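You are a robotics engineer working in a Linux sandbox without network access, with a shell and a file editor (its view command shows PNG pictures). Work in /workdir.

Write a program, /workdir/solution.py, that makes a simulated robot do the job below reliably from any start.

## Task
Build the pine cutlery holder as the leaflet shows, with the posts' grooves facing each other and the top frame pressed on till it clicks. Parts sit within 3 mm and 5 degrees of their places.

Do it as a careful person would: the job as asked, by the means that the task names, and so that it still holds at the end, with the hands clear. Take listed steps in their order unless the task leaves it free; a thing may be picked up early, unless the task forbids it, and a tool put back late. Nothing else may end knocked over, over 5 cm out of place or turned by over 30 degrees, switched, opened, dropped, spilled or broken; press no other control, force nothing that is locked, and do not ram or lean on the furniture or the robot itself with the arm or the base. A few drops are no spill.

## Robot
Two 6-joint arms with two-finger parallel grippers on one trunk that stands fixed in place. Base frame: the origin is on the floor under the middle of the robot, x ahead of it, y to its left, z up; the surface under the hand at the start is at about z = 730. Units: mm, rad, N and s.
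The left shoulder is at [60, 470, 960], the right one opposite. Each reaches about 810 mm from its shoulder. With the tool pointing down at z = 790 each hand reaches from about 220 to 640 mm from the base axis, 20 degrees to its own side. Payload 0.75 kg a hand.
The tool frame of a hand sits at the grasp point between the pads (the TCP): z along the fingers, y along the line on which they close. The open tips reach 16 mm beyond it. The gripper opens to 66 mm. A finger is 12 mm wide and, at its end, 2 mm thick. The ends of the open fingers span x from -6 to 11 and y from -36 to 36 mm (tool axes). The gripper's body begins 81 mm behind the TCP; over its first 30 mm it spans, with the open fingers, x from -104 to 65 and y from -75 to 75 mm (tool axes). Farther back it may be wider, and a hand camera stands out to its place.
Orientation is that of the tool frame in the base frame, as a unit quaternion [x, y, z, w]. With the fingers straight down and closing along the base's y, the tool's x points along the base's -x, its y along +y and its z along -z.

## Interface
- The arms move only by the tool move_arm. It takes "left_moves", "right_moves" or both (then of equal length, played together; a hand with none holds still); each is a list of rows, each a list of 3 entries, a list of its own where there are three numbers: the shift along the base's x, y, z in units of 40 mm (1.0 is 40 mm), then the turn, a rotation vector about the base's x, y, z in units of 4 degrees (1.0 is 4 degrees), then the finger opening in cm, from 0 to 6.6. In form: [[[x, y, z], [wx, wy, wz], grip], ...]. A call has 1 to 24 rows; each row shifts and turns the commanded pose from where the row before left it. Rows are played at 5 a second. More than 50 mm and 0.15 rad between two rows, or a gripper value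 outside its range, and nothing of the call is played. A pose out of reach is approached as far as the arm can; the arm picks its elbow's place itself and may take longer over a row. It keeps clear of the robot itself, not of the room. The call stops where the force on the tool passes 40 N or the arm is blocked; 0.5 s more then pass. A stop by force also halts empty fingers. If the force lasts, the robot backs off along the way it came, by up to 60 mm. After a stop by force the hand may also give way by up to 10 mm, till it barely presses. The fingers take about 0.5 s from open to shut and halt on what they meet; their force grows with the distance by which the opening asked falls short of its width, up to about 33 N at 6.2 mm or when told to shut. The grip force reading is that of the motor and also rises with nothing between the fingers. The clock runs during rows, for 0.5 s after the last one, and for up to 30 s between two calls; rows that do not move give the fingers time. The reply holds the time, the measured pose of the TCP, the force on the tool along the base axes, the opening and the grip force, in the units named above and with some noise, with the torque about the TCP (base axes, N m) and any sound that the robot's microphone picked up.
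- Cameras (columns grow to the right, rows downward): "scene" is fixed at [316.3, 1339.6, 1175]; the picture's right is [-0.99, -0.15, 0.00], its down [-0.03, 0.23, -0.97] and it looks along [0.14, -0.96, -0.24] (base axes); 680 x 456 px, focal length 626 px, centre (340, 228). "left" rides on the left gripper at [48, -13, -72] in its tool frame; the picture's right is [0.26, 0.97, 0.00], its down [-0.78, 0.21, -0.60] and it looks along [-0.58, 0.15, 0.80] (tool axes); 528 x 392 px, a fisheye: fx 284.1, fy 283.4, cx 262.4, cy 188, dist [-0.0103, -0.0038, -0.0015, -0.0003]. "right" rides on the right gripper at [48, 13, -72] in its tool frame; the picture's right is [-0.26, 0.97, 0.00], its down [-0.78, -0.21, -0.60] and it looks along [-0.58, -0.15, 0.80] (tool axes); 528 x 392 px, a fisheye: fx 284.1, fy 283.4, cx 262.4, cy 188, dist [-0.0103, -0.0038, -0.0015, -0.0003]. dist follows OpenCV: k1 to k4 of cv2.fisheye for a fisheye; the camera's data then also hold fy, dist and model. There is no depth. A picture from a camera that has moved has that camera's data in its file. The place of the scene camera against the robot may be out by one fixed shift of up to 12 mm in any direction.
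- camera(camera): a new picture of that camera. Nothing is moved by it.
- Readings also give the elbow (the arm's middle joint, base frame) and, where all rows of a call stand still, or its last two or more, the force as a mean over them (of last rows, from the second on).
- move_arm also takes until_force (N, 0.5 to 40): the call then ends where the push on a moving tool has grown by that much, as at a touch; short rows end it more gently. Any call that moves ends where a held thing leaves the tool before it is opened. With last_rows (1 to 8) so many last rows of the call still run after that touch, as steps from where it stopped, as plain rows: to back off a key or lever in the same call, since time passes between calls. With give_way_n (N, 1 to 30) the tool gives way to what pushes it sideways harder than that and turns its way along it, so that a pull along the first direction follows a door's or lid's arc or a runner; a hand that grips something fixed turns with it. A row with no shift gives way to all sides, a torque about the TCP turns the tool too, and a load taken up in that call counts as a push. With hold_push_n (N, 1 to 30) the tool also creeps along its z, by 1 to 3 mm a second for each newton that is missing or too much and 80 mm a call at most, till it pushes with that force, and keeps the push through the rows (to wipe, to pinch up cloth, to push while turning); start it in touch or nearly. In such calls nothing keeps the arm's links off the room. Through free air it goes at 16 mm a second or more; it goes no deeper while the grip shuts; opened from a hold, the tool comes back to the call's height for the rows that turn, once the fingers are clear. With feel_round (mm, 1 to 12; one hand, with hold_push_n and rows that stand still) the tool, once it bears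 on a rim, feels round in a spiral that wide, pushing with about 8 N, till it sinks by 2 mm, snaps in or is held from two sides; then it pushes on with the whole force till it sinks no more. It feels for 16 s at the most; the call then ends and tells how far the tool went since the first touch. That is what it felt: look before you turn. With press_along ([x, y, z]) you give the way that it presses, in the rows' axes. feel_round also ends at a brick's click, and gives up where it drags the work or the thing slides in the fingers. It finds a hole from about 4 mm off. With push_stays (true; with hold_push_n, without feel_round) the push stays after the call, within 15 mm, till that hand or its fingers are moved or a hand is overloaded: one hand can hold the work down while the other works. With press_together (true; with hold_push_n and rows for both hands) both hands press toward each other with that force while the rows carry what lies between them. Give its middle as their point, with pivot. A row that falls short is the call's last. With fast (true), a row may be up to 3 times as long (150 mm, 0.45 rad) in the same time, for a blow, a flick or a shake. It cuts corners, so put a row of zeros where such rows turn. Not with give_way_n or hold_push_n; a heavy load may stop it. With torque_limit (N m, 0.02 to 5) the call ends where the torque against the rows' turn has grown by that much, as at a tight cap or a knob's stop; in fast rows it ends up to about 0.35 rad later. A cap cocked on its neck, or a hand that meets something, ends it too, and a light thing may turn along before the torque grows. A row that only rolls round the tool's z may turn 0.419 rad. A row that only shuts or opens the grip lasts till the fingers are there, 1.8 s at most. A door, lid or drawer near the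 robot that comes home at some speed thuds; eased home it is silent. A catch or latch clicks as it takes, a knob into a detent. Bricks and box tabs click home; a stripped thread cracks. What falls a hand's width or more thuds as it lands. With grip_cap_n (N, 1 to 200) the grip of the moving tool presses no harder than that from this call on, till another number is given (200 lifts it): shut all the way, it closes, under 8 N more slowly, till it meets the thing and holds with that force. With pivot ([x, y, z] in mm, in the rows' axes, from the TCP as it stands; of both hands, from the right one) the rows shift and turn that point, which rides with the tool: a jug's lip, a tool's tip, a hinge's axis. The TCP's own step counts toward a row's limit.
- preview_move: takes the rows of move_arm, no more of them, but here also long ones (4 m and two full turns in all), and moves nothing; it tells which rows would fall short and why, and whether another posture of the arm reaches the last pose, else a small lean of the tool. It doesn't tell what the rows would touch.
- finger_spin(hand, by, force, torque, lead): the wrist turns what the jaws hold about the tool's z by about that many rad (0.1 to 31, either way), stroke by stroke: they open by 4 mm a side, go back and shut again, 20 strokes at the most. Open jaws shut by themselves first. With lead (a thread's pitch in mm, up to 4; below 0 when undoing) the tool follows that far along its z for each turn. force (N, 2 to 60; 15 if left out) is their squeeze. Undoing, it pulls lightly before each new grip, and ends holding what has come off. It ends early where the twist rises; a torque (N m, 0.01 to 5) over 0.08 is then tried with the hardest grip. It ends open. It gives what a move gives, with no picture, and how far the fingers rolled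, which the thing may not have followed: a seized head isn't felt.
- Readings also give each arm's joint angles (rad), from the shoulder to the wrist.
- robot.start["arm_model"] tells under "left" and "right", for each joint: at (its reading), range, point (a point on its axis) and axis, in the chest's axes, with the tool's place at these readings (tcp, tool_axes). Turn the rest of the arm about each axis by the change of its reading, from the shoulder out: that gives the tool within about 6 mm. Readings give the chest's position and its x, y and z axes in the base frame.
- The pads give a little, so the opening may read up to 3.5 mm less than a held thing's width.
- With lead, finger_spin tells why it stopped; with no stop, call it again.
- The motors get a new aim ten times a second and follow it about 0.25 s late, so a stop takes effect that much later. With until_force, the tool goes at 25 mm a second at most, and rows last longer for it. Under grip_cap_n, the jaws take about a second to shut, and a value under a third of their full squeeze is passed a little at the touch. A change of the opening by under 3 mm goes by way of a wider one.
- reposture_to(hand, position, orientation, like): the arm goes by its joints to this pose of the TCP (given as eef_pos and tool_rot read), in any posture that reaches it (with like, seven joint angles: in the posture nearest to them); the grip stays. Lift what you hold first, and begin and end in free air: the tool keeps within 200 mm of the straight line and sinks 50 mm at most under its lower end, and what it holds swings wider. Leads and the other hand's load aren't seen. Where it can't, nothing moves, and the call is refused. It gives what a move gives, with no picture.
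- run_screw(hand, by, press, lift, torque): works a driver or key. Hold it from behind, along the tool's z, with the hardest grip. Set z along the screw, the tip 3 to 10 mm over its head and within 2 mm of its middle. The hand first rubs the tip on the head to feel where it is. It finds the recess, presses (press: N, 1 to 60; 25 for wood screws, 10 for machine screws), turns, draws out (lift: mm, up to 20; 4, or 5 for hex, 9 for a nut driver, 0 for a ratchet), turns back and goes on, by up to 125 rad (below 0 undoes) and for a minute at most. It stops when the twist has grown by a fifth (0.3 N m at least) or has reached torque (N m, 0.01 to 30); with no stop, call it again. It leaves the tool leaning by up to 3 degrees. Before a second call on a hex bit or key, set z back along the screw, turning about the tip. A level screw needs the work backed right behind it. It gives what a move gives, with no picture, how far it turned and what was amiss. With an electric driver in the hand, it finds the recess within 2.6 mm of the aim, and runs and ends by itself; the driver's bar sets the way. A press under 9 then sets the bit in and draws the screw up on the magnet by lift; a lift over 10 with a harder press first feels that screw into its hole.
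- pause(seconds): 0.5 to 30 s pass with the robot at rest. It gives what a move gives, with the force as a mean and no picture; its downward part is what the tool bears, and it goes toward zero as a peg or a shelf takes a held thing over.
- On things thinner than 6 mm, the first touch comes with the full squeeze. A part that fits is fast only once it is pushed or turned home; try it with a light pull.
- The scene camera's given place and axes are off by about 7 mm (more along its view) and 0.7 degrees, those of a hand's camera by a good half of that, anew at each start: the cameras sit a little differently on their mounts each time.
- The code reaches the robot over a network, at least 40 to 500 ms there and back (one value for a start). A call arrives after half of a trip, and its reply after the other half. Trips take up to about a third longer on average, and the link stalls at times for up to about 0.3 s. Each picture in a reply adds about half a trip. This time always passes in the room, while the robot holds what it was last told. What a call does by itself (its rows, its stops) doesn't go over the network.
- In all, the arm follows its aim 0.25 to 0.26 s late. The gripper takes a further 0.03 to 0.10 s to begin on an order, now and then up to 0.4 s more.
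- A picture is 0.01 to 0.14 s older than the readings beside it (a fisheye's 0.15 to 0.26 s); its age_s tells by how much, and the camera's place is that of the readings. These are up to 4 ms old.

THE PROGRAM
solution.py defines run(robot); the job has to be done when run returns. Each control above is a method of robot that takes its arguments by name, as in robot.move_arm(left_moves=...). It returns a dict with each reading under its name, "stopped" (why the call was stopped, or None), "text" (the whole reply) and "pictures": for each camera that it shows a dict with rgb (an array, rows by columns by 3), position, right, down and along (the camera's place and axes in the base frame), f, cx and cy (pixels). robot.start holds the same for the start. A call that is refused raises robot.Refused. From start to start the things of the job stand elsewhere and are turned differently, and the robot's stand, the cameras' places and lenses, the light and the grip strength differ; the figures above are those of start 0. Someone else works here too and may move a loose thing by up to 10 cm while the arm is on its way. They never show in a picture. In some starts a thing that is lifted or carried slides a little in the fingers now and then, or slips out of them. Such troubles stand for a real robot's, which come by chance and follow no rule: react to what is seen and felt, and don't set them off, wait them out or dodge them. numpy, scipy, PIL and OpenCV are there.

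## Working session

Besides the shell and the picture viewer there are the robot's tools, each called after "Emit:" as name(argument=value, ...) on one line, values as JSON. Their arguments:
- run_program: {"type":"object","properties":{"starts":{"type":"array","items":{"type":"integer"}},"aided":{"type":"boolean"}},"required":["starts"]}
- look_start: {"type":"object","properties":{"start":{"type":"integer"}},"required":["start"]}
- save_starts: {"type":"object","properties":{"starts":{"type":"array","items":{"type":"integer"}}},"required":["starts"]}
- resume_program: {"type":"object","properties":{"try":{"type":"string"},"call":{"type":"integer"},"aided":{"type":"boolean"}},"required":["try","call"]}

Start 0 reads:
time: 0.0
left_eef_pos: [372.2, 301.5, 1006.5]
left_tool_rot: [0.001, 1.0, 0.005, -0.009]
left_contact_force: [-0.4, -0.2, -0.6]
left_torque: [0.01, 0.02, 0.02]
left_grip_width: 66.0
left_grasp_force: 0.1
left_joint angles: [0.496, 0.014, 0.0, 1.735, -0.002, 1.414, 0.492]
left_elbow: [118.0, 442.1, 1258.5]
right_eef_pos: [283.5, -49.7, 1039.2]
right_tool_rot: [-0.003, 1.0, -0.01, -0.005]
right_contact_force: [0.6, 0.7, -0.4]
right_torque: [0.03, -0.04, 0.0]
right_grip_width: 65.8
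right_grasp_force: 0.1
right_joint angles: [1.082, 0.445, 0.0, 1.014, 0.0, 1.707, 1.075]
right_elbow: [146.2, -309.2, 1204.3]
chest position: [-0.0, -0.1, 959.9]
chest axes: [[1.0, 0.0, 0.0], [0.0, 1.0, 0.0], [0.0, 0.0, 1.0]]
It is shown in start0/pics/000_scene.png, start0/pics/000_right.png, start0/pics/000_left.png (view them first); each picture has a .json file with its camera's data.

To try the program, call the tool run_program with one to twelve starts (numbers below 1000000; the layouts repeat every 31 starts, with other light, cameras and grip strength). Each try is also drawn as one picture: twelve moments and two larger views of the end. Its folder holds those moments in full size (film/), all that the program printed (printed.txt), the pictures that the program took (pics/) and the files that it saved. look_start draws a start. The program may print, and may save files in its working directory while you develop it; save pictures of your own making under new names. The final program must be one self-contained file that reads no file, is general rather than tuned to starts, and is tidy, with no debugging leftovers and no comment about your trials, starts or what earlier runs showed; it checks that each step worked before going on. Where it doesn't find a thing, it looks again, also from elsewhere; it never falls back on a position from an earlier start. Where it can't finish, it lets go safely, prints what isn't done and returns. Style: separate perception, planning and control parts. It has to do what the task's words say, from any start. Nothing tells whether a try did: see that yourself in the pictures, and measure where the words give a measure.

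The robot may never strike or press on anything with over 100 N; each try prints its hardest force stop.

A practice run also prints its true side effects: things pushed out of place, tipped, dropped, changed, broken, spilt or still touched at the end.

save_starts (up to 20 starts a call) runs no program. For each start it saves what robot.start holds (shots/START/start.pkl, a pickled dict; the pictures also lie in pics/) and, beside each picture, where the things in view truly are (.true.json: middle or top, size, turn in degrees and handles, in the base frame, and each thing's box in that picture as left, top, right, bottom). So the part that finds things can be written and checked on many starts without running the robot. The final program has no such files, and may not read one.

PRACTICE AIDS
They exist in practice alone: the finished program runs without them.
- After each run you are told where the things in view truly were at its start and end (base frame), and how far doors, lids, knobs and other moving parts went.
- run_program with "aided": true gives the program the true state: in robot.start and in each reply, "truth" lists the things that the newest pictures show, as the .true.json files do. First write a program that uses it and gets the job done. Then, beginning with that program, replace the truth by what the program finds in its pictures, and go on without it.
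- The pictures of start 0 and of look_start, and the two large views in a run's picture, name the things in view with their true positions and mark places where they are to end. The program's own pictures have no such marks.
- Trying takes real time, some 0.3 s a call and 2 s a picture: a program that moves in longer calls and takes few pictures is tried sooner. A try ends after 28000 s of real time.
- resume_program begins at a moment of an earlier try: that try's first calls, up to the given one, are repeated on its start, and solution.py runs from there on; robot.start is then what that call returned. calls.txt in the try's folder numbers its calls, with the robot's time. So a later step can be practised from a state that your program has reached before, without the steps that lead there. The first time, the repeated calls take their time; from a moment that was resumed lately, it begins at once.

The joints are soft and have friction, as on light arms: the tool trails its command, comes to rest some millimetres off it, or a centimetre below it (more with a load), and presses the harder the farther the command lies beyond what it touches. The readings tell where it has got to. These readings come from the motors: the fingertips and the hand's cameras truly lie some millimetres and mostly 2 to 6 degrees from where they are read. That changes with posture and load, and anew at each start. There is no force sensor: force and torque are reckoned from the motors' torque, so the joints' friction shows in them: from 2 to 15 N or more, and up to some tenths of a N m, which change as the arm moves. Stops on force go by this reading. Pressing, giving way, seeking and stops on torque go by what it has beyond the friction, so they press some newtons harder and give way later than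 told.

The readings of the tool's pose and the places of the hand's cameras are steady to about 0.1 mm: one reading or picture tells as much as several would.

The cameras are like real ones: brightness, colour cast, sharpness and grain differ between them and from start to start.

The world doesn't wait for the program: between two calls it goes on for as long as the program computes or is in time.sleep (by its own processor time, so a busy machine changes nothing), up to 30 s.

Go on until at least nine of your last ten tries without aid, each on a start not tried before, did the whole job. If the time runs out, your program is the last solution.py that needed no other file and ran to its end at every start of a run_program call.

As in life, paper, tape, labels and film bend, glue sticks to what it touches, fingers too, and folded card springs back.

```bash
cd /workdir; ls -laR . | head -50; cat start0/pics/*.json; nproc; free -g; python3 -c "import cv2, scipy, numpy; print(cv2.__version__, scipy.__version__, numpy.__version__)"; python3 --version
```

```text
.:
total 16
drwxr-xr-x  4 agent agent 4096 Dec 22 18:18 .
drwxr-xr-x 22 root  root  4096 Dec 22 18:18 ..
drwxr-xr-x  2 agent agent 4096 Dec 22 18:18 pics
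drwxr-xr-x  3 agent agent 4096 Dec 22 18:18 start0

./pics:
total 8
drwxr-xr-x 2 agent agent 4096 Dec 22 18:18 .
drwxr-xr-x 4 agent agent 4096 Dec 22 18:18 ..

./start0:
total 12
drwxr-xr-x 3 agent agent 4096 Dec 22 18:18 .
drwxr-xr-x 4 agent agent 4096 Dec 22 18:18 ..
drwxr-xr-x 2 agent agent 4096 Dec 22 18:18 pics

./start0/pics:
total 948
drwxr-xr-x 2 agent agent   4096 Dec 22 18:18 .
drwxr-xr-x 3 agent agent   4096 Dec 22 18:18 ..
-rw-r--r-- 1 agent agent    274 Jan  1  1970 000_left.json
-rw-r--r-- 1 agent agent 278496 Jan  1  1970 000_left.png
-rw-r--r-- 1 agent agent    277 Jan  1  1970 000_right.json
-rw-r--r-- 1 agent agent 272535 Jan  1  1970 000_right.png
-rw-r--r-- 1 agent agent    197 Jan  1  1970 000_scene.json
-rw-r--r-- 1 agent agent 395622 Jan  1  1970 000_scene.png
{"position": [325.6, 287.5, 1079.8], "right": [-0.2545, 0.9669, 0.0142], "down": [0.7857, 0.1982, 0.586], "along": [0.5638, 0.1603, -0.8101], "f": 284.1, "cx": 262.4, "cy": 188.0, "fy": 283.4, "dist": [-0.0103, -0.0038, -0.0015, -0.0003], "model": "fisheye", "age_s": 0.209}{"position": [235.3, -35.9, 1112.7], "right": [0.2501, 0.9679, -0.0229], "down": [0.7832, -0.1883, 0.5925], "along": [0.5692, -0.1662, -0.8052], "f": 284.1, "cx": 262.4, "cy": 188.0, "fy": 283.4, "dist": [-0.0103, -0.0038, -0.0015, -0.0003], "model": "fisheye", "age_s": 0.208}{"position": [316.3, 1339.6, 1175.0], "right": [-0.989, -0.1481, 0.0], "down": [-0.0349, 0.2333, -0.9718], "along": [0.1439, -0.9611, -0.2359], "f": 626.4, "cx": 340.0, "cy": 228.0, "age_s": 0.101}2
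               total        used        free      shared  buff/cache   available
Mem:               3           0           3           0           0           3
Swap:              0           0           0
4.12.0 1.16.1 2.3.5
Python 3.13.15
```

View /workdir/start0/pics/000_scene.png

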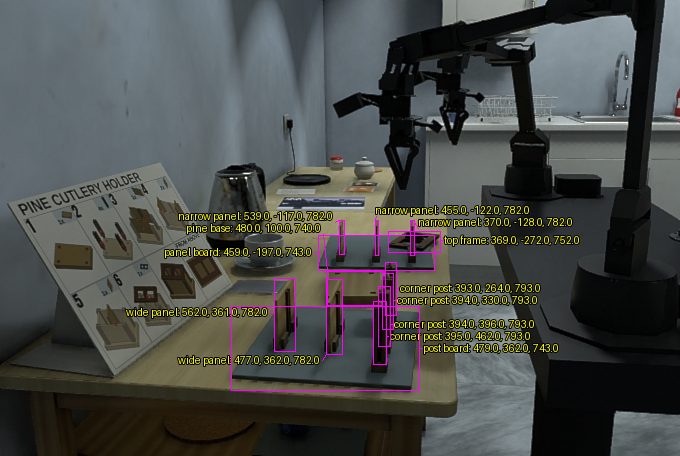

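View /workdir/start0/pics/000_right.png

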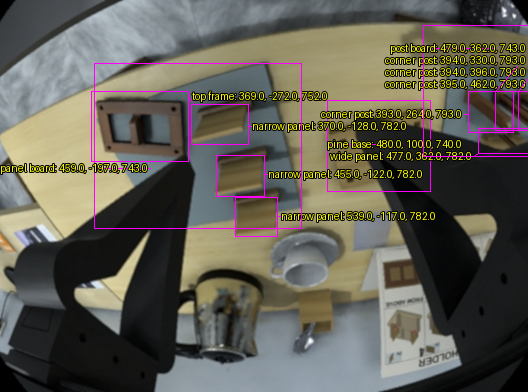

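View /workdir/start0/pics/000_left.png

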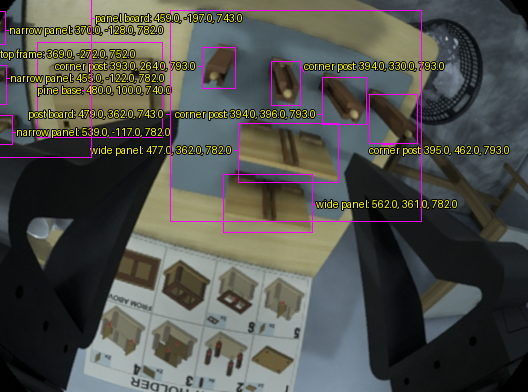

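Emit:
save_starts(starts=[0,1,2,3,4,5,6,7,8,9,10,11,12,13,14,15])

```text
shots/0: start.pkl, pics/000_scene.true.json, pics/000_right.true.json, pics/000_left.true.json
shots/1: start.pkl, pics/000_scene.true.json, pics/000_right.true.json, pics/000_left.true.json
shots/2: start.pkl, pics/000_scene.true.json, pics/000_right.true.json, pics/000_left.true.json
shots/3: start.pkl, pics/000_scene.true.json, pics/000_right.true.json, pics/000_left.true.json
shots/4: start.pkl, pics/000_scene.true.json, pics/000_right.true.json, pics/000_left.true.json
shots/5: start.pkl, pics/000_scene.true.json, pics/000_right.true.json, pics/000_left.true.json
shots/6: start.pkl, pics/000_scene.true.json, pics/000_right.true.json, pics/000_left.true.json
shots/7: start.pkl, pics/000_scene.true.json, pics/000_right.true.json, pics/000_left.true.json
shots/8: start.pkl, pics/000_scene.true.json, pics/000_right.true.json, pics/000_left.true.json
shots/9: start.pkl, pics/000_scene.true.json, pics/000_right.true.json, pics/000_left.true.json
shots/10: start.pkl, pics/000_scene.true.json, pics/000_right.true.json, pics/000_left.true.json
shots/11: start.pkl, pics/000_scene.true.json, pics/000_right.true.json, pics/000_left.true.json
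shots/12: start.pkl, pics/000_scene.true.json, pics/000_right.true.json, pics/000_left.true.json
shots/13: start.pkl, pics/000_scene.true.json, pics/000_right.true.json, pics/000_left.true.json
shots/14: start.pkl, pics/000_scene.true.json, pics/000_right.true.json, pics/000_left.true.json
shots/15: start.pkl, pics/000_scene.true.json, pics/000_right.true.json, pics/000_left.true.json
```

Emit:
look_start(start=1)

```text
time: 0.0
left_eef_pos: [345.4, 70.2, 964.8]
left_tool_rot: [0.003, 1.0, 0.01, -0.007]
left_contact_force: [0.8, -0.2, -0.1]
left_torque: [-0.02, 0.03, 0.02]
left_grip_width: 66.1
left_grasp_force: 0.1
left_joint angles: [0.951, 0.506, 0.0, 1.162, 0.002, 1.497, 0.944]
left_elbow: [174.3, 307.2, 1193.2]
right_eef_pos: [362.1, -291.6, 1074.2]
right_tool_rot: [-0.002, 1.0, -0.005, -0.009]
right_contact_force: [0.2, 0.0, 0.1]
right_torque: [-0.02, -0.06, -0.02]
right_grip_width: 66.2
right_grasp_force: 0.0
right_joint angles: [0.534, -0.014, 0.0, 1.539, 0.0, 1.637, 0.531]
right_elbow: [108.5, -440.9, 1262.1]
chest position: [0.2, 0.1, 960.0]
chest axes: [[1.0, 0.0, 0.0], [0.0, 1.0, 0.0], [0.0, 0.0, 1.0]]
pictures: runs/002_start1/pics/000_scene.png, runs/002_start1/pics/000_right.png, runs/002_start1/pics/000_left.png
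```

```bash
cd /workdir; ls -R shots/0 runs; cat shots/0/pics/000_scene.true.json; echo; python3 -c "
import pickle
d=pickle.load(open('shots/0/start.pkl','rb'))
for k,v in d.items():
    if k!='pictures': print(k,':',v)
for k,v in d['pictures'].items(): print(k,{a:(b if a!='rgb' else b.shape) for a,b in v.items()})
"
```

```text
runs:
002_start1

runs/002_start1:
pics

runs/002_start1/pics:
000_left.json
000_left.png
000_right.json
000_right.png
000_scene.json
000_scene.png

shots/0:
pics
start.pkl

shots/0/pics:
000_left.json
000_left.png
000_left.true.json
000_right.json
000_right.png
000_right.true.json
000_scene.json
000_scene.png
000_scene.true.json
{"time_s": 0.0, "things": [{"name": "pine base", "centre": [480.0, 100.0, 740.0], "size": [160.0, 110.0, 20.0], "yaw": 98.0, "tilt": 0, "foot_top_z": [730.0, 750.0], "box": [327, 271, 382, 305]}, {"name": "corner post", "centre": [395.0, 462.0, 793.0], "size": [18.0, 18.0, 109.0], "yaw": 0.0, "tilt": 0, "foot_top_z": [738.0, 847.0], "box": [373, 301, 386, 364]}, {"name": "corner post", "centre": [394.0, 396.0, 793.0], "size": [18.0, 18.0, 109.0], "yaw": -90.0, "tilt": 0, "foot_top_z": [738.0, 847.0], "box": [378, 286, 390, 346]}, {"name": "corner post", "centre": [394.0, 330.0, 793.0], "size": [18.0, 18.0, 109.0], "yaw": 180.0, "tilt": 0, "foot_top_z": [738.0, 847.0], "box": [382, 273, 393, 329]}, {"name": "corner post", "centre": [393.0, 264.0, 793.0], "size": [18.0, 18.0, 109.0], "yaw": 0.0, "tilt": 0, "foot_top_z": [738.0, 847.0], "box": [385, 262, 396, 315]}, {"name": "wide panel", "centre": [477.0, 362.0, 782.0], "size": [115.0, 11.0, 88.0], "yaw": 90.0, "tilt": 0, "foot_top_z": [738.0, 825.0], "box": [326, 279, 342, 354]}, {"name": "wide panel", "centre": [562.0, 361.0, 782.0], "size": [115.0, 11.0, 88.0], "yaw":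 90.0, "tilt": 0, "foot_top_z": [738.0, 825.0], "box": [274, 278, 295, 351]}, {"name": "narrow panel", "centre": [370.0, -128.0, 782.0], "size": [65.0, 6.0, 88.0], "yaw": -86.0, "tilt": 0, "foot_top_z": [738.0, 825.0], "box": [410, 220, 414, 255]}, {"name": "narrow panel", "centre": [455.0, -122.0, 782.0], "size": [65.0, 6.0, 88.0], "yaw": -86.0, "tilt": 0, "foot_top_z": [738.0, 825.0], "box": [375, 220, 378, 255]}, {"name": "narrow panel", "centre": [539.0, -117.0, 782.0], "size": [65.0, 6.0, 88.0], "yaw": -86.0, "tilt": 0, "foot_top_z": [738.0, 825.0], "box": [339, 220, 344, 254]}, {"name": "top frame", "centre": [369.0, -272.0, 752.0], "size": [146.0, 94.0, 28.0], "yaw": -107.0, "tilt": 0, "foot_top_z": [738.0, 766.0], "box": [388, 231, 440, 252]}, {"name": "post board", "centre": [479.0, 362.0, 743.0], "size": [290.0, 270.0, 26.0], "yaw": -90.0, "tilt": 0, "foot_top_z": [730.0, 756.0], "box": [231, 306, 419, 390]}, {"name": "panel board", "centre": [459.0, -197.0, 743.0], "size": [290.0, 270.0, 26.0], "yaw": -86.0, "tilt": 0, "foot_top_z": [730.0, 756.0], "box": [318, 235, 434, 270]}]}
stopped : None
text : time: 0.0
left_eef_pos: [372.2, 301.5, 1006.5]
left_tool_rot: [0.001, 1.0, 0.005, -0.009]
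left_contact_force: [-0.4, -0.2, -0.6]
left_torque: [0.01, 0.02, 0.02]
left_grip_width: 66.0
left_grasp_force: 0.1
left_joint angles: [0.496, 0.014, 0.0, 1.735, -0.002, 1.414, 0.492]
left_elbow: [118.0, 442.1, 1258.5]
right_eef_pos: [283.5, -49.7, 1039.2]
right_tool_rot: [-0.003, 1.0, -0.01, -0.005]
right_contact_force: [0.6, 0.7, -0.4]
right_torque: [0.03, -0.04, 0.0]
right_grip_width: 65.8
right_grasp_force: 0.1
right_joint angles: [1.082, 0.445, 0.0, 1.014, 0.0, 1.707, 1.075]
right_elbow: [146.2, -309.2, 1204.3]
chest position: [-0.0, -0.1, 959.9]
chest axes: [[1.0, 0.0, 0.0], [0.0, 1.0, 0.0], [0.0, 0.0, 1.0]]
time : 0.0
left_eef_pos : [372.2, 301.5, 1006.5]
left_tool_rot : [0.001, 1.0, 0.005, -0.009]
left_contact_force : [-0.4, -0.2, -0.6]
left_torque : [0.01, 0.02, 0.02]
left_grip_width : 66.0
left_grasp_force : 0.1
left_joint angles : [0.496, 0.014, 0.0, 1.735, -0.002, 1.414, 0.492]
left_elbow : [118.0, 442.1, 1258.5]
right_eef_pos : [283.5, -49.7, 1039.2]
right_tool_rot : [-0.003, 1.0, -0.01, -0.005]
right_contact_force : [0.6, 0.7, -0.4]
right_torque : [0.03, -0.04, 0.0]
right_grip_width : 65.8
right_grasp_force : 0.1
right_joint angles : [1.082, 0.445, 0.0, 1.014, 0.0, 1.707, 1.075]
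right_elbow : [146.2, -309.2, 1204.3]
chest position : [-0.0, -0.1, 959.9]
chest axes : [[1.0, 0.0, 0.0], [0.0, 1.0, 0.0], [0.0, 0.0, 1.0]]
arm_model : {'left': {'at': [0.49515, 0.01309, 0.0, 1.73556, -0.00087, 1.41319, 0.49288], 'range': [[-3.05433, 3.05433], [-1.81514, 1.22173], [0.0, 0.0], [0.03491, 3.10669], [-3.05433, 3.05433], [-1.8326, 2.19911], [-3.05433, 3.05433]], 'point': [[60.0, 470.0, -48.0], [60.0, 470.0, 0.0], [60.0, 470.0, 0.0], [115.9, 439.8, 299.2], [289.1, 346.3, 263.8], [375.7, 299.5, 246.1], [373.8, 300.6, 141.4]], 'axis': [[0.0, 0.0, -1.0], [0.4752, 0.8799, 0.0], [0.0, 0.0, 0.0], [0.4752, 0.8799, 0.0], [-0.866, 0.4677, 0.177], [0.4754, 0.8798, 0.0009], [0.0175, -0.0105, 0.9998]], 'slides': [False, False, False, False, False, False, False], 'tcp': [372.2, 301.6, 46.4], 'tool_axes': [[-0.9999, 0.0017, 0.0167], [0.0018, 0.9999, 0.0104], [-0.0167, 0.0105, -0.9998]]}, 'right': {'at': [1.08176, 0.44471, 0.0, 1.01316, 0.00052, 1.70746, 1.0753], 'range': [[-3.05433, 3.05433], [-1.81514, 1.22173], [0.0, 0.0], [0.03491, 3.10669], [-3.05433, 3.05433], [-1.8326, 2.19911], [-3.05433, 3.05433]], 'point': [[60.0, -470.0, -48.1], [60.0, -470.0, 0.0], [60.0, -470.0, 0.0], [145.9, -308.6, 245.2], [239.2, -133.2, 267.8], [285.9, -45.5, 279.0], [284.7, -47.6, 174.3]], 'axis': [[0.0, 0.0, 1.0], [-0.8828, 0.4697, 0.0], [0.0, 0.0, 0.0], [-0.8828, 0.4697, 0.0], [0.4667, 0.8772, 0.1127], [-0.8828, 0.4697, 0.0006], [-0.0117, -0.0207, -0.9997]], 'slides': [False, False, False, False, False, False, False], 'tcp': [283.6, -49.6, 79.3], 'tool_axes': [[-0.9999, -0.0057, 0.011], [-0.0059, 0.9998, -0.0207], [-0.0109, -0.0207, -0.9997]]}}
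scene {'position': array([ 316.3, 1339.6, 1175. ]), 'right': array([-0.989 , -0.1481,  0.    ]), 'down': array([-0.0349,  0.2333, -0.9718]), 'along': array([ 0.1439, -0.9611, -0.2359]), 'f': 626.4, 'cx': 340.0, 'cy': 228.0, 'age_s': 0.101, 'rgb': (456, 680, 3)}
right {'position': array([ 235.3,  -35.9, 1112.7]), 'right': array([ 0.2501,  0.9679, -0.0229]), 'down': array([ 0.7832, -0.1883,  0.5925]), 'along': array([ 0.5692, -0.1662, -0.8052]), 'f': 284.1, 'cx': 262.4, 'cy': 188.0, 'fy': 283.4, 'dist': array([-0.0103, -0.0038, -0.0015, -0.0003]), 'model': 'fisheye', 'age_s': 0.208, 'rgb': (392, 528, 3)}
left {'position': array([ 325.6,  287.5, 1079.8]), 'right': array([-0.2545,  0.9669,  0.0142]), 'down': array([0.7857, 0.1982, 0.586 ]), 'along': array([ 0.5638,  0.1603, -0.8101]), 'f': 284.1, 'cx': 262.4, 'cy': 188.0, 'fy': 283.4, 'dist': array([-0.0103, -0.0038, -0.0015, -0.0003]), 'model': 'fisheye', 'age_s': 0.209, 'rgb': (392, 528, 3)}
```

View /workdir/runs/002_start1/pics/000_scene.png

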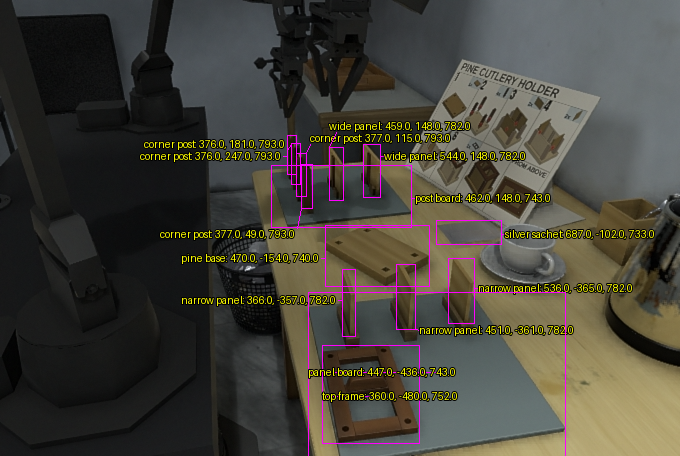

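Emit:
save_starts(starts=[16,17,18,19,20,21,22,23,24,25,26,27,28,29,30])

```text
shots/16: start.pkl, pics/000_scene.true.json, pics/000_right.true.json, pics/000_left.true.json
shots/17: start.pkl, pics/000_scene.true.json, pics/000_right.true.json, pics/000_left.true.json
shots/18: start.pkl, pics/000_scene.true.json, pics/000_right.true.json, pics/000_left.true.json
shots/19: start.pkl, pics/000_scene.true.json, pics/000_right.true.json, pics/000_left.true.json
shots/20: start.pkl, pics/000_scene.true.json, pics/000_right.true.json, pics/000_left.true.json
shots/21: start.pkl, pics/000_scene.true.json, pics/000_right.true.json, pics/000_left.true.json
shots/22: start.pkl, pics/000_scene.true.json, pics/000_right.true.json, pics/000_left.true.json
shots/23: start.pkl, pics/000_scene.true.json, pics/000_right.true.json, pics/000_left.true.json
shots/24: start.pkl, pics/000_scene.true.json, pics/000_right.true.json, pics/000_left.true.json
shots/25: start.pkl, pics/000_scene.true.json, pics/000_right.true.json, pics/000_left.true.json
shots/26: start.pkl, pics/000_scene.true.json, pics/000_right.true.json, pics/000_left.true.json
shots/27: start.pkl, pics/000_scene.true.json, pics/000_right.true.json, pics/000_left.true.json
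shots/28: start.pkl, pics/000_scene.true.json, pics/000_right.true.json, pics/000_left.true.json
shots/29: start.pkl, pics/000_scene.true.json, pics/000_right.true.json, pics/000_left.true.json
shots/30: start.pkl, pics/000_scene.true.json, pics/000_right.true.json, pics/000_left.true.json
```

```bash
cd /workdir; mkdir -p dev view; cat > dev/overview.py <<'E'
import pickle,json,numpy as np,cv2,glob
for s in range(31):
    try: d=pickle.load(open(f'shots/{s}/start.pkl','rb'))
    except: continue
    T={}
    for c in ['scene','left','right']:
        for t in json.load(open(f'shots/{s}/pics/000_{c}.true.json'))['things']:
            T[(t['name'],tuple(t['centre']))]=t
    print(s,'cam',d['pictures']['scene']['position'],d['pictures']['scene']['f'],'L',d['left_eef_pos'],'R',d['right_eef_pos'], d['chest position'])
    print('   ',' | '.join(f"{t['name']} {[int(x) for x in t['centre']]} {int(t['yaw'])}" for k,t in sorted(T.items()) if t['name'] in('pine base','post board','panel board','top frame')), 'posts',[int(t['yaw']) for k,t in sorted(T.items()) if t['name']=='corner post'], set(t['name'] for t in T.values())-{'pine base','post board','panel board','top frame','corner post','wide panel','narrow panel'})
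E
python3 dev/overview.py
```

```text
0 cam [ 316.3 1339.6 1175. ] 626.4 L [372.2, 301.5, 1006.5] R [283.5, -49.7, 1039.2] [-0.0, -0.1, 959.9]
    panel board [459, -197, 743] -86 | pine base [480, 100, 740] 98 | post board [479, 362, 743] -90 | top frame [369, -272, 752] -107 posts [0, 180, -90, 0] set()
1 cam [ 215.2 -944.9 1235.8] 523.5 L [345.4, 70.2, 964.8] R [362.1, -291.6, 1074.2] [0.2, 0.1, 960.0]
    panel board [447, -436, 743] -93 | pine base [470, -154, 740] 118 | post board [462, 148, 743] -90 | top frame [360, -480, 752] -94 posts [-90, 0, 0, -180] {'silver sachet'}
2 cam [ 149.7  738.9 1194.1] 626.4 L [339.4, 97.4, 1034.4] R [373.7, -185.0, 997.4] [0.1, -0.0, 960.2]
    panel board [405, -340, 743] -90 | pine base [428, -59, 740] -43 | post board [394, 202, 743] -89 | top frame [436, -494, 751] 67 posts [1, -179, -89, 1] {'saucer', 'silver sachet', 'cup'}
3 cam [  53.1  812.9 1248. ] 626.4 L [362.8, 270.8, 1061.7] R [283.7, -48.7, 944.3] [0.1, -0.1, 960.0]
    panel board [355, -230, 743] -98 | pine base [457, 28, 740] -89 | post board [408, 306, 743] -86 | top frame [446, -329, 752] 109 posts [4, -86, -176, 4] {'saucer', 'silver sachet', 'cup'}
4 cam [  97.5 -817.7 1247.8] 580.5 L [341.8, 242.2, 1051.3] R [283.7, -43.9, 943.9] [0.0, -0.1, 960.1]
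    panel board [297, -232, 743] -94 | pine base [307, 54, 740] -152 | post board [313, 312, 743] -93 | top frame [353, -370, 752] -171 posts [-3, 177, -93, -3] {'saucer', 'silver sachet', 'cup'}
5 cam [-266.3  290.7 1240.2] 621.5 L [342.3, 86.6, 1041.9] R [351.4, -225.4, 990.1] [0.1, -0.1, 960.0]
    panel board [455, -340, 743] -90 | pine base [468, -100, 740] 158 | post board [471, 151, 743] -87 | top frame [416, -437, 752] 106 posts [3, -87, -177, 3] {'saucer', 'cup'}
6 cam [-317.6  286.3 1082.3] 587.1 L [283.1, 59.0, 1045.0] R [361.9, -207.6, 1031.0] [0.0, -0.1, 959.9]
    panel board [447, -381, 743] -84 | pine base [522, -74, 740] 10 | post board [450, 172, 743] -91 | top frame [411, -493, 752] -131 posts [-1, 179, -91, -1] {'cup'}
7 cam [  96.8  783.7 1283.2] 614.1 L [361.8, 209.0, 1030.7] R [270.4, -102.2, 1068.0] [-0.0, 0.2, 959.9]
    panel board [403, -308, 743] -92 | pine base [496, -8, 740] 76 | post board [429, 268, 743] -89 | top frame [519, -358, 752] -154 posts [1, -89, -179, 1] set()
8 cam [ 344.3 -871.7 1239.1] 611.6 L [367.2, 199.7, 1035.2] R [326.9, -132.2, 989.3] [-0.0, -0.0, 960.0]
    panel board [505, -290, 743] -90 | pine base [532, -41, 740] 3 | post board [514, 251, 743] -89 | top frame [581, -331, 752] 17 posts [1, -89, -179, 1] set()
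9 cam [  60.5  743.2 1149.8] 605.6 L [282.6, 62.0, 1054.0] R [302.2, -183.5, 1070.0] [0.1, 0.0, 960.0]
    panel board [355, -340, 743] -90 | pine base [360, -67, 740] 102 | post board [392, 199, 743] -90 | top frame [428, -389, 752] 177 posts [0, -180, -90, 0] {'saucer', 'cup'}
10 cam [ 144.2  803.2 1253.5] 535.1 L [344.9, 74.3, 995.0] R [438.7, -326.4, 1022.6] [0.0, 0.1, 960.1]
    panel board [309, -331, 743] -89 | pine base [382, -103, 740] -4 | post board [302, 154, 743] -92 | top frame [418, -400, 752] 164 posts [-2, 178, -92, -2] {'kettle lid', 'cup', 'kettle switch'}
11 cam [-318.5 -608.3 1293.8] 626.4 L [392.3, 282.6, 1045.8] R [343.8, -76.5, 986.2] [0.1, 0.1, 960.0]
    panel board [300, -243, 743] -93 | pine base [379, 22, 740] 129 | post board [309, 289, 743] -90 | top frame [359, -309, 752] -111 posts [0, 180, -90, 0] {'saucer', 'silver sachet', 'cup'}
12 cam [ 135.   895.5 1125.9] 626.4 L [428.3, 365.0, 1070.5] R [351.0, -20.9, 997.8] [-0.0, 0.1, 960.0]
    panel board [365, -200, 743] -85 | pine base [386, 93, 740] 173 | post board [401, 364, 743] -86 | top frame [416, -304, 752] 71 posts [4, -86, -176, 4] {'saucer', 'silver sachet', 'cup'}
13 cam [   19.7 -1279.2  1362.6] 626.4 L [283.2, 60.6, 1069.0] R [417.6, -320.2, 1063.7] [-0.1, 0.1, 960.0]
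    panel board [453, -385, 743] -97 | pine base [497, -101, 740] -37 | post board [513, 163, 743] -94 | top frame [382, -487, 752] -84 posts [-4, 176, -94, -4] {'saucer', 'cup'}
14 cam [ 162.4  871.3 1045.4] 572.3 L [425.3, 317.5, 986.1] R [286.5, -28.1, 1058.2] [-0.0, 0.1, 960.0]
    panel board [457, -175, 743] -82 | pine base [523, 66, 740] -173 | post board [440, 331, 743] -91 | top frame [418, -268, 752] -162 posts [-1, 179, -91, -1] {'silver sachet', 'cutlery holder leaflet'}
15 cam [ 331.2  828.7 1077.7] 522.5 L [273.3, 94.8, 1058.0] R [325.0, -137.4, 1024.6] [0.1, -0.1, 960.0]
    panel board [355, -326, 743] -91 | pine base [359, -62, 740] 3 | post board [406, 223, 743] -90 | top frame [438, -407, 752] -62 posts [0, 180, -90, 0] {'saucer', 'silver sachet', 'cup'}
16 cam [  -11.5 -1262.   1451.9] 626.4 L [350.3, 36.6, 990.8] R [353.9, -222.4, 1047.4] [0.0, 0.1, 960.0]
    panel board [452, -399, 743] -94 | pine base [523, -130, 740] 171 | post board [506, 138, 743] -106 | top frame [470, -507, 752] 40 posts [-16, 164, -106, -16] {'silver sachet'}
17 cam [  70.9  832.4 1249.5] 586.4 L [332.8, 253.5, 1054.6] R [452.9, -717.7, 927.1] [0.0, -0.2, 959.9]
    pine base [562, 65, 740] 37 | post board [527, 336, 743] -86 | top frame [572, -254, 752] -54 posts [4, -86, -176, 4] {'car leaflet'}
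18 cam [  82.3  846.4 1206. ] 568.3 L [448.0, 325.5, 967.9] R [277.2, -81.0, 1047.3] [0.2, 0.0, 959.8]
    panel board [361, -247, 743] -87 | pine base [413, 41, 740] 25 | post board [365, 295, 743] -87 | top frame [310, -302, 752] -22 posts [3, -87, -177, 3] {'cup', 'silver sachet', 'cutlery holder leaflet'}
19 cam [ 264.8 -731.1 1136.8] 577.4 L [344.4, 290.2, 1041.4] R [279.4, -70.7, 1047.7] [-0.0, 0.0, 960.0]
    panel board [505, -190, 743] -90 | pine base [497, 90, 740] 8 | post board [518, 362, 743] -94 | top frame [444, -247, 752] 6 posts [-4, 176, -94, -4] set()
20 cam [ 138.6  920.  1157.4] 551.9 L [390.3, 260.1, 1037.0] R [286.3, -30.1, 1038.8] [0.0, 0.1, 960.1]
    panel board [307, -205, 743] -91 | pine base [365, 34, 740] 172 | post board [333, 336, 743] -108 | top frame [275, -299, 752] 166 posts [-18, 162, -108, -18] {'cup', 'silver sachet', 'cutlery holder leaflet'}
21 cam [ 370.2  732.1 1289.5] 568.3 L [347.3, 66.0, 1021.8] R [336.1, -248.8, 1045.1] [0.1, -0.2, 959.8]
    panel board [502, -357, 743] -90 | pine base [535, -110, 740] -159 | post board [514, 161, 743] -88 | top frame [455, -453, 752] 164 posts [2, -88, -178, 2] set()
22 cam [  95.7  739.1 1291.5] 558.8 L [284.5, 54.4, 1064.1] R [444.6, -298.1, 977.4] [0.0, -0.1, 959.7]
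    panel board [361, -355, 743] -89 | pine base [347, -68, 740] 23 | top frame [360, -491, 752] -156 posts [5, -85, -175, 5] {'kettle lid', 'saucer', 'cup', 'kettle switch'}
23 cam [ -46.2 1076.3 1273.3] 626.4 L [342.3, 85.7, 1007.0] R [349.6, -228.3, 1036.3] [-0.1, 0.1, 960.0]
    panel board [364, -329, 743] -94 | pine base [412, -76, 740] 22 | post board [365, 210, 743] -86 | top frame [473, -391, 752] 133 posts [4, -86, -176, 4] {'saucer', 'silver sachet', 'cup'}
24 cam [ 286.3 -859.  1117.1] 626.4 L [325.2, 138.9, 1036.3] R [338.0, -99.5, 985.0] [-0.1, -0.0, 959.9]
    panel board [507, -276, 743] -97 | pine base [566, -14, 740] -165 | post board [539, 240, 743] -90 | top frame [452, -303, 752] -176 posts [0, 180, -90, 0] set()
25 cam [  -15.8 -1220.4  1231.1] 626.4 L [399.0, 209.1, 982.5] R [269.0, -104.4, 1057.8] [-0.0, 0.0, 960.0]
    panel board [421, -282, 743] -95 | pine base [422, -1, 740] 24 | post board [417, 269, 743] -93 | top frame [354, -370, 752] 142 posts [-3, 177, -93, -3] {'silver sachet', 'cutlery holder leaflet'}
26 cam [ 180.1  937.9 1127.6] 626.4 L [343.7, 238.3, 1053.8] R [341.4, -86.7, 990.2] [-0.1, -0.0, 960.1]
    panel board [355, -240, 743] -90 | pine base [455, 8, 740] 93 | post board [370, 290, 743] -76 | top frame [309, -283, 752] 161 posts [14, -76, -166, 14] {'saucer', 'silver sachet', 'cup'}
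27 cam [ 157.3 -982.1 1255.7] 578.4 L [343.3, 80.7, 993.7] R [393.9, -331.2, 1064.4] [0.1, -0.1, 960.1]
    panel board [415, -405, 743] -82 | pine base [460, -94, 740] -177 | post board [392, 155, 743] -90 | top frame [461, -495, 752] 139 posts [-180, -90, 0, 0] {'saucer', 'silver sachet', 'cup'}
28 cam [-245.9  363.9 1261.4] 602.6 L [344.0, 81.7, 1030.8] R [418.4, -367.6, 987.1] [-0.1, -0.1, 960.0]
    panel board [357, -399, 743] -88 | pine base [389, -122, 740] -92 | post board [391, 149, 743] -90 | top frame [300, -510, 752] 132 posts [0, 180, -90, 0] {'kettle lid', 'saucer', 'cup'}
29 cam [ 128.5  801.3 1118.3] 626.4 L [312.7, 166.1, 1048.6] R [321.4, -147.3, 1033.1] [0.0, 0.1, 960.0]
    panel board [352, -308, 743] -90 | pine base [369, -32, 740] 74 | post board [380, 234, 743] -95 | top frame [462, -369, 752] 142 posts [-5, 175, -95, -5] {'saucer', 'silver sachet', 'cup'}
30 cam [-304.1  411.8 1115. ] 604.0 L [336.0, 110.5, 1024.9] R [314.1, -162.4, 1033.6] [-0.1, -0.0, 960.2]
    panel board [415, -351, 743] -83 | pine base [403, -77, 740] 163 | post board [435, 194, 743] -96 | top frame [536, -384, 752] 21 posts [-6, 174, -96, -6] {'cup'}
```

```bash
cd /workdir; cat > dev/sheet.py <<'E'
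import pickle,numpy as np,cv2,sys
def sheet(ims,cols,fn,scale=1.0):
    ims=[cv2.resize(i,None,fx=scale,fy=scale,interpolation=cv2.INTER_AREA if scale<1 else cv2.INTER_CUBIC) for i in ims]
    h=max(i.shape[0] for i in ims);w=max(i.shape[1] for i in ims)
    rows=(len(ims)+cols-1)//cols
    o=np.zeros((h*rows,w*cols,3),np.uint8)
    for k,i in enumerate(ims): o[k//cols*h:k//cols*h+i.shape[0],k%cols*w:k%cols*w+i.shape[1]]=i
    cv2.imwrite(fn,o[...,::-1])
if __name__=='__main__':
    D=[pickle.load(open(f'shots/{s}/start.pkl','rb')) for s in range(31)]
    sheet([d['pictures']['scene']['rgb'] for d in D[:16]],4,'view/scene_a.png',0.7)
    sheet([d['pictures']['scene']['rgb'] for d in D[16:]],4,'view/scene_b.png',0.7)
    sheet([d['pictures']['left']['rgb'] for d in D[:12]],4,'view/left_a.png',0.9)
    sheet([D[0]['pictures']['scene']['rgb'][150:390,0:250]],1,'view/leaf0.png',4)
E
python3 dev/sheet.py
```

```text
(no output)
```

View /workdir/view/scene_a.png

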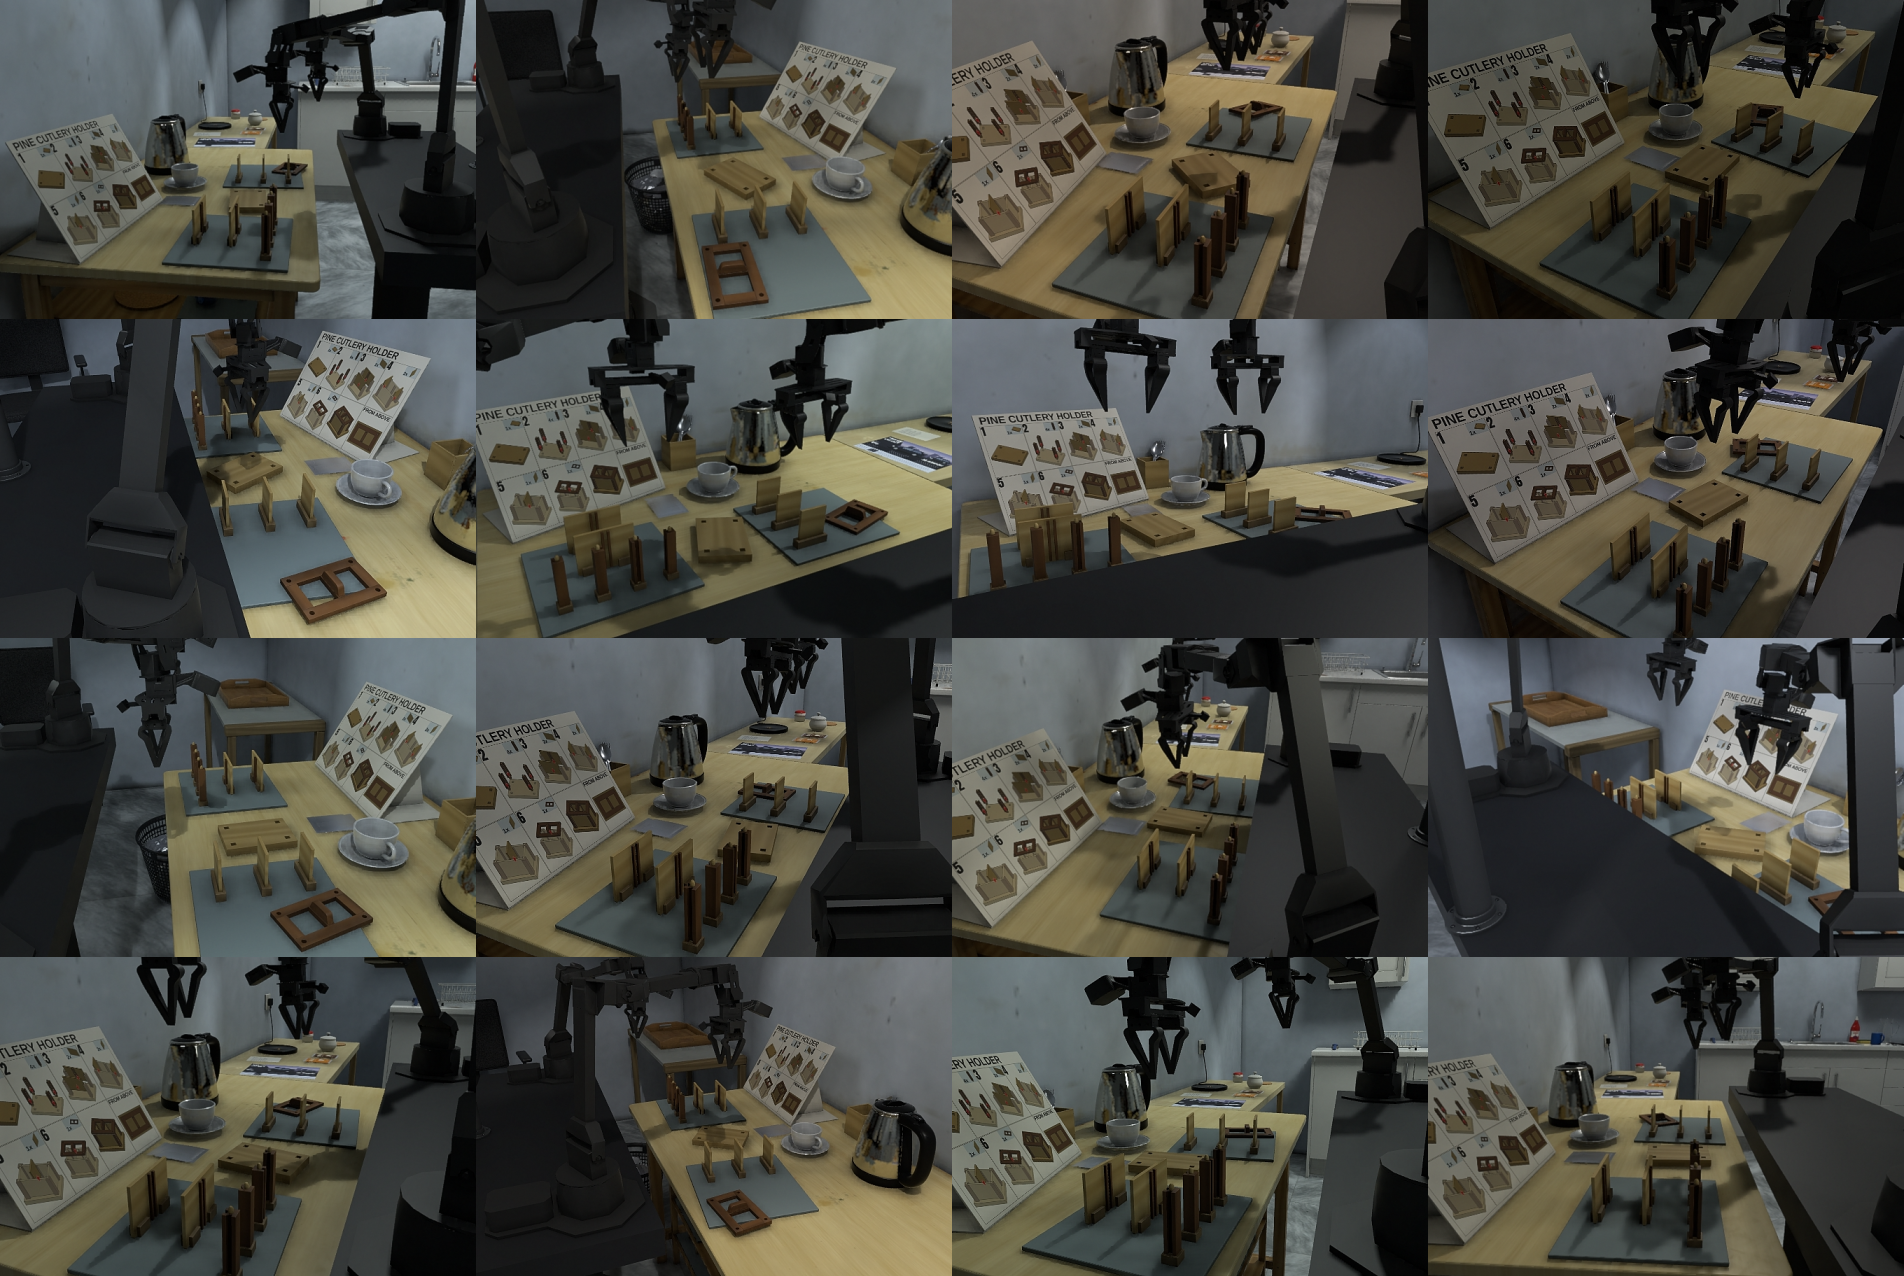

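View /workdir/view/leaf0.png

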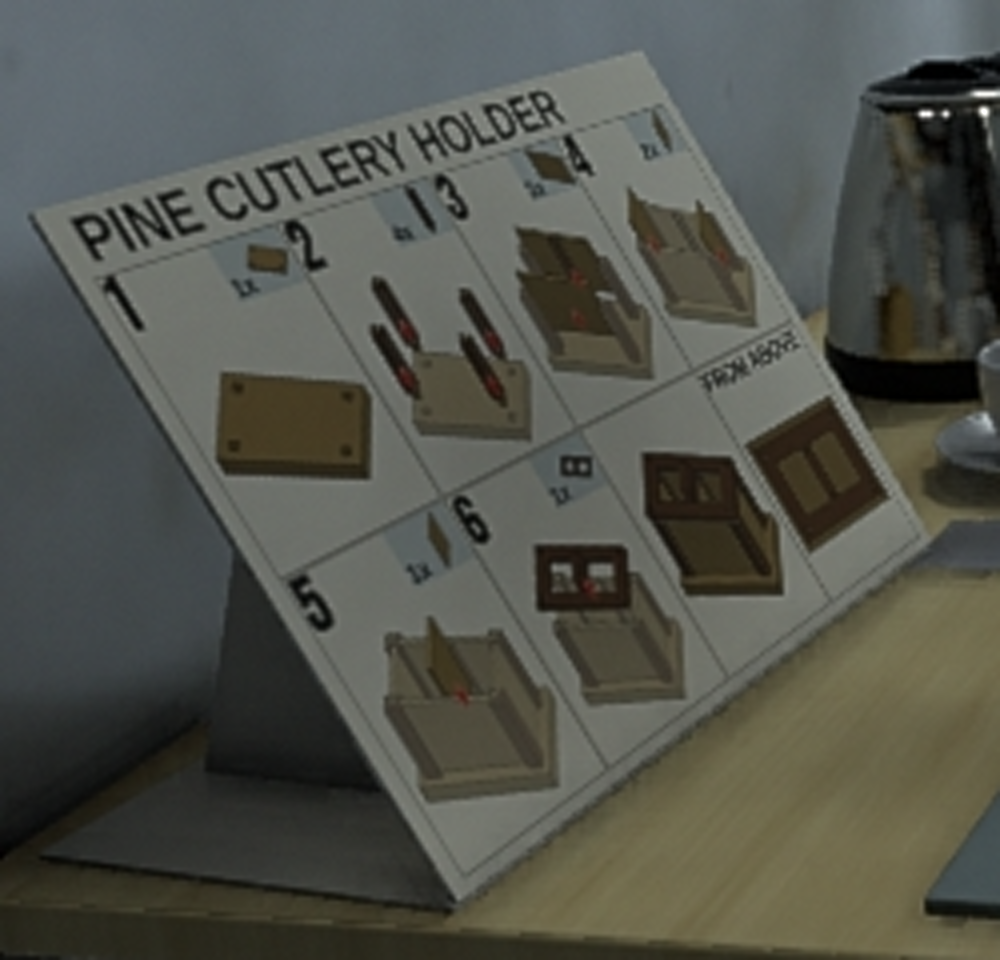

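View /workdir/view/left_a.png

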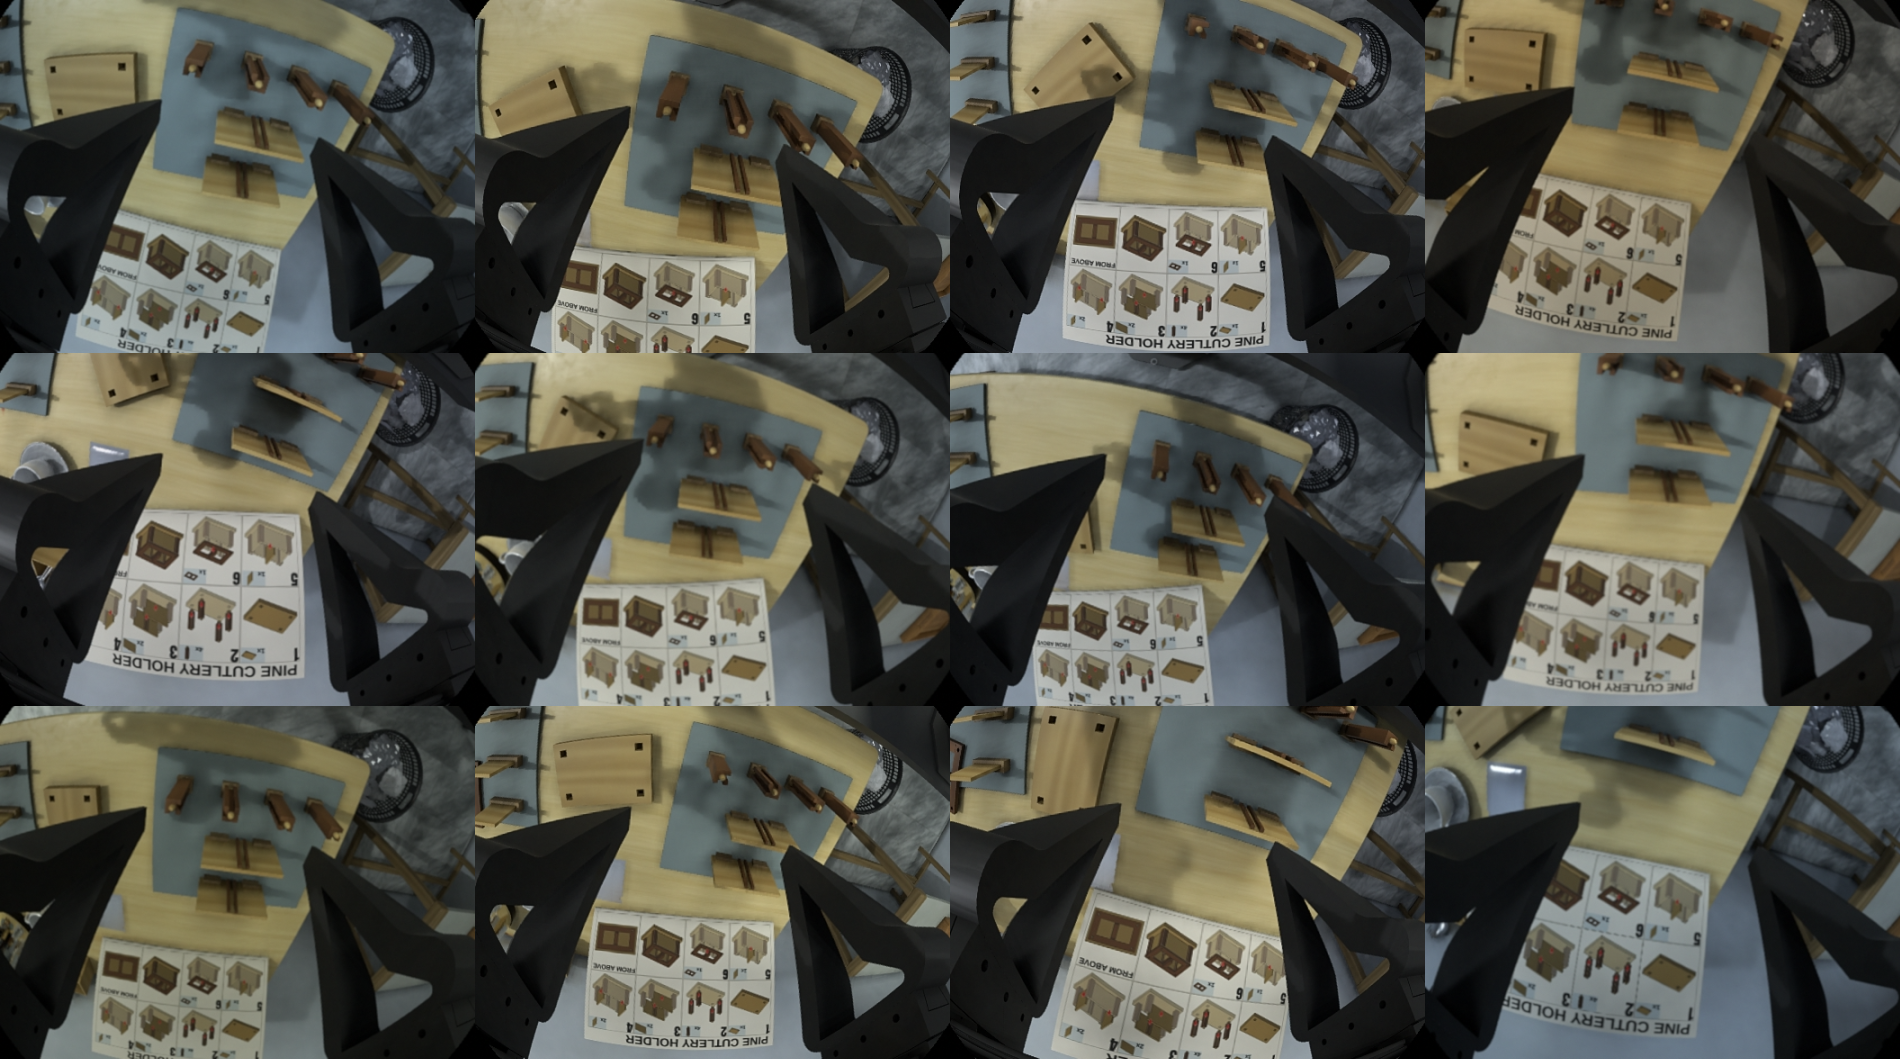

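```bash
cd /workdir; cat > solution.py <<'E'
import numpy as np, pickle, os, time
from scipy.spatial.transform import Rotation as Rot

def down(yaw):
    return Rot.from_euler('z', yaw, degrees=True) * Rot.from_quat([0,1,0,0])

class Arm:
    def __init__(s, robot, side):
        s.r=robot; s.side=side
        s.p=np.array(robot.start[side+'_eef_pos']); s.R=Rot.from_quat(robot.start[side+'_tool_rot']); s.g=6.6
    def go(s,p,R,g=None,step=30,**kw):
        if g is not None: s.g=g
        p=np.array(p,float)
        d=p-s.p; w=(R*s.R.inv()).as_rotvec()
        n=int(max(1,np.ceil(np.linalg.norm(d)/step),np.ceil(np.linalg.norm(w)/0.14)))
        rows=[[list(d/n/40),list(np.degrees(w)/n/4),s.g]]*n
        while rows:
            o=s.r.move_arm(**{s.side+'_moves':rows[:24]},**kw); rows=rows[24:]
        s.p=p; s.R=R
        e=np.array(o[s.side+'_eef_pos'])-p; ew=np.degrees((Rot.from_quat(o[s.side+'_tool_rot'])*R.inv()).as_rotvec())
        print('go',p,'err',e.round(1),ew.round(2),'F',o[s.side+'_contact_force'],o['stopped'],list(o['pictures']),o['time'])
        return o

def run(robot):
    print(os.getcwd(), os.listdir('.'), os.path.exists('/workdir/dev'))
    print([a for a in dir(robot) if not a.startswith('_')])
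    print(robot.start.keys())
    print(robot.start.get('truth'))
    L=Arm(robot,'left'); R=Arm(robot,'right')
    log=[]
    def pic(c):
        o=robot.camera(camera=c); log.append(o); return o
    o=L.go([420,330,930],down(0)); print(o['text']); print(o.keys()); print(o.get('truth'))
    o=pic('left'); print(o['text']); print(o.keys())
    L.go([394,330,900],down(0)); pic('left')
    L.go([394,330,875],down(0)); pic('left')
    L.go([394,396,875],down(0)); pic('left')
    L.go([394,264,875],down(0)); pic('left')
    L.go([394,264,875],down(-90)); pic('left')
    L.go([394,330,875],down(-90)); pic('left')
    L.go([477,362,875],down(-90)); pic('left')
    L.go([477,362,875],down(0)); pic('left')
    L.go([480,100,900],down(0)); pic('left')
    L.go([480,100,820],down(0)); pic('left')
    L.go([480,100,790],down(0)); pic('left')
    L.go([480,100,920],down(0)); 
    L.go([400,330,1000],down(0))
    R.go([369,-272,900],down(0)); pic('right')
    R.go([369,-272,810],down(0)); pic('right')
    R.go([369,-272,810],down(70)); pic('right')
    R.go([369,-272,900],down(0)); 
    R.go([455,-122,880],down(0)); pic('right')
    R.go([455,-122,880],down(90)); pic('right')
    pickle.dump(log,open('log.pkl','wb'))
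E
```

```text
(no output)
```

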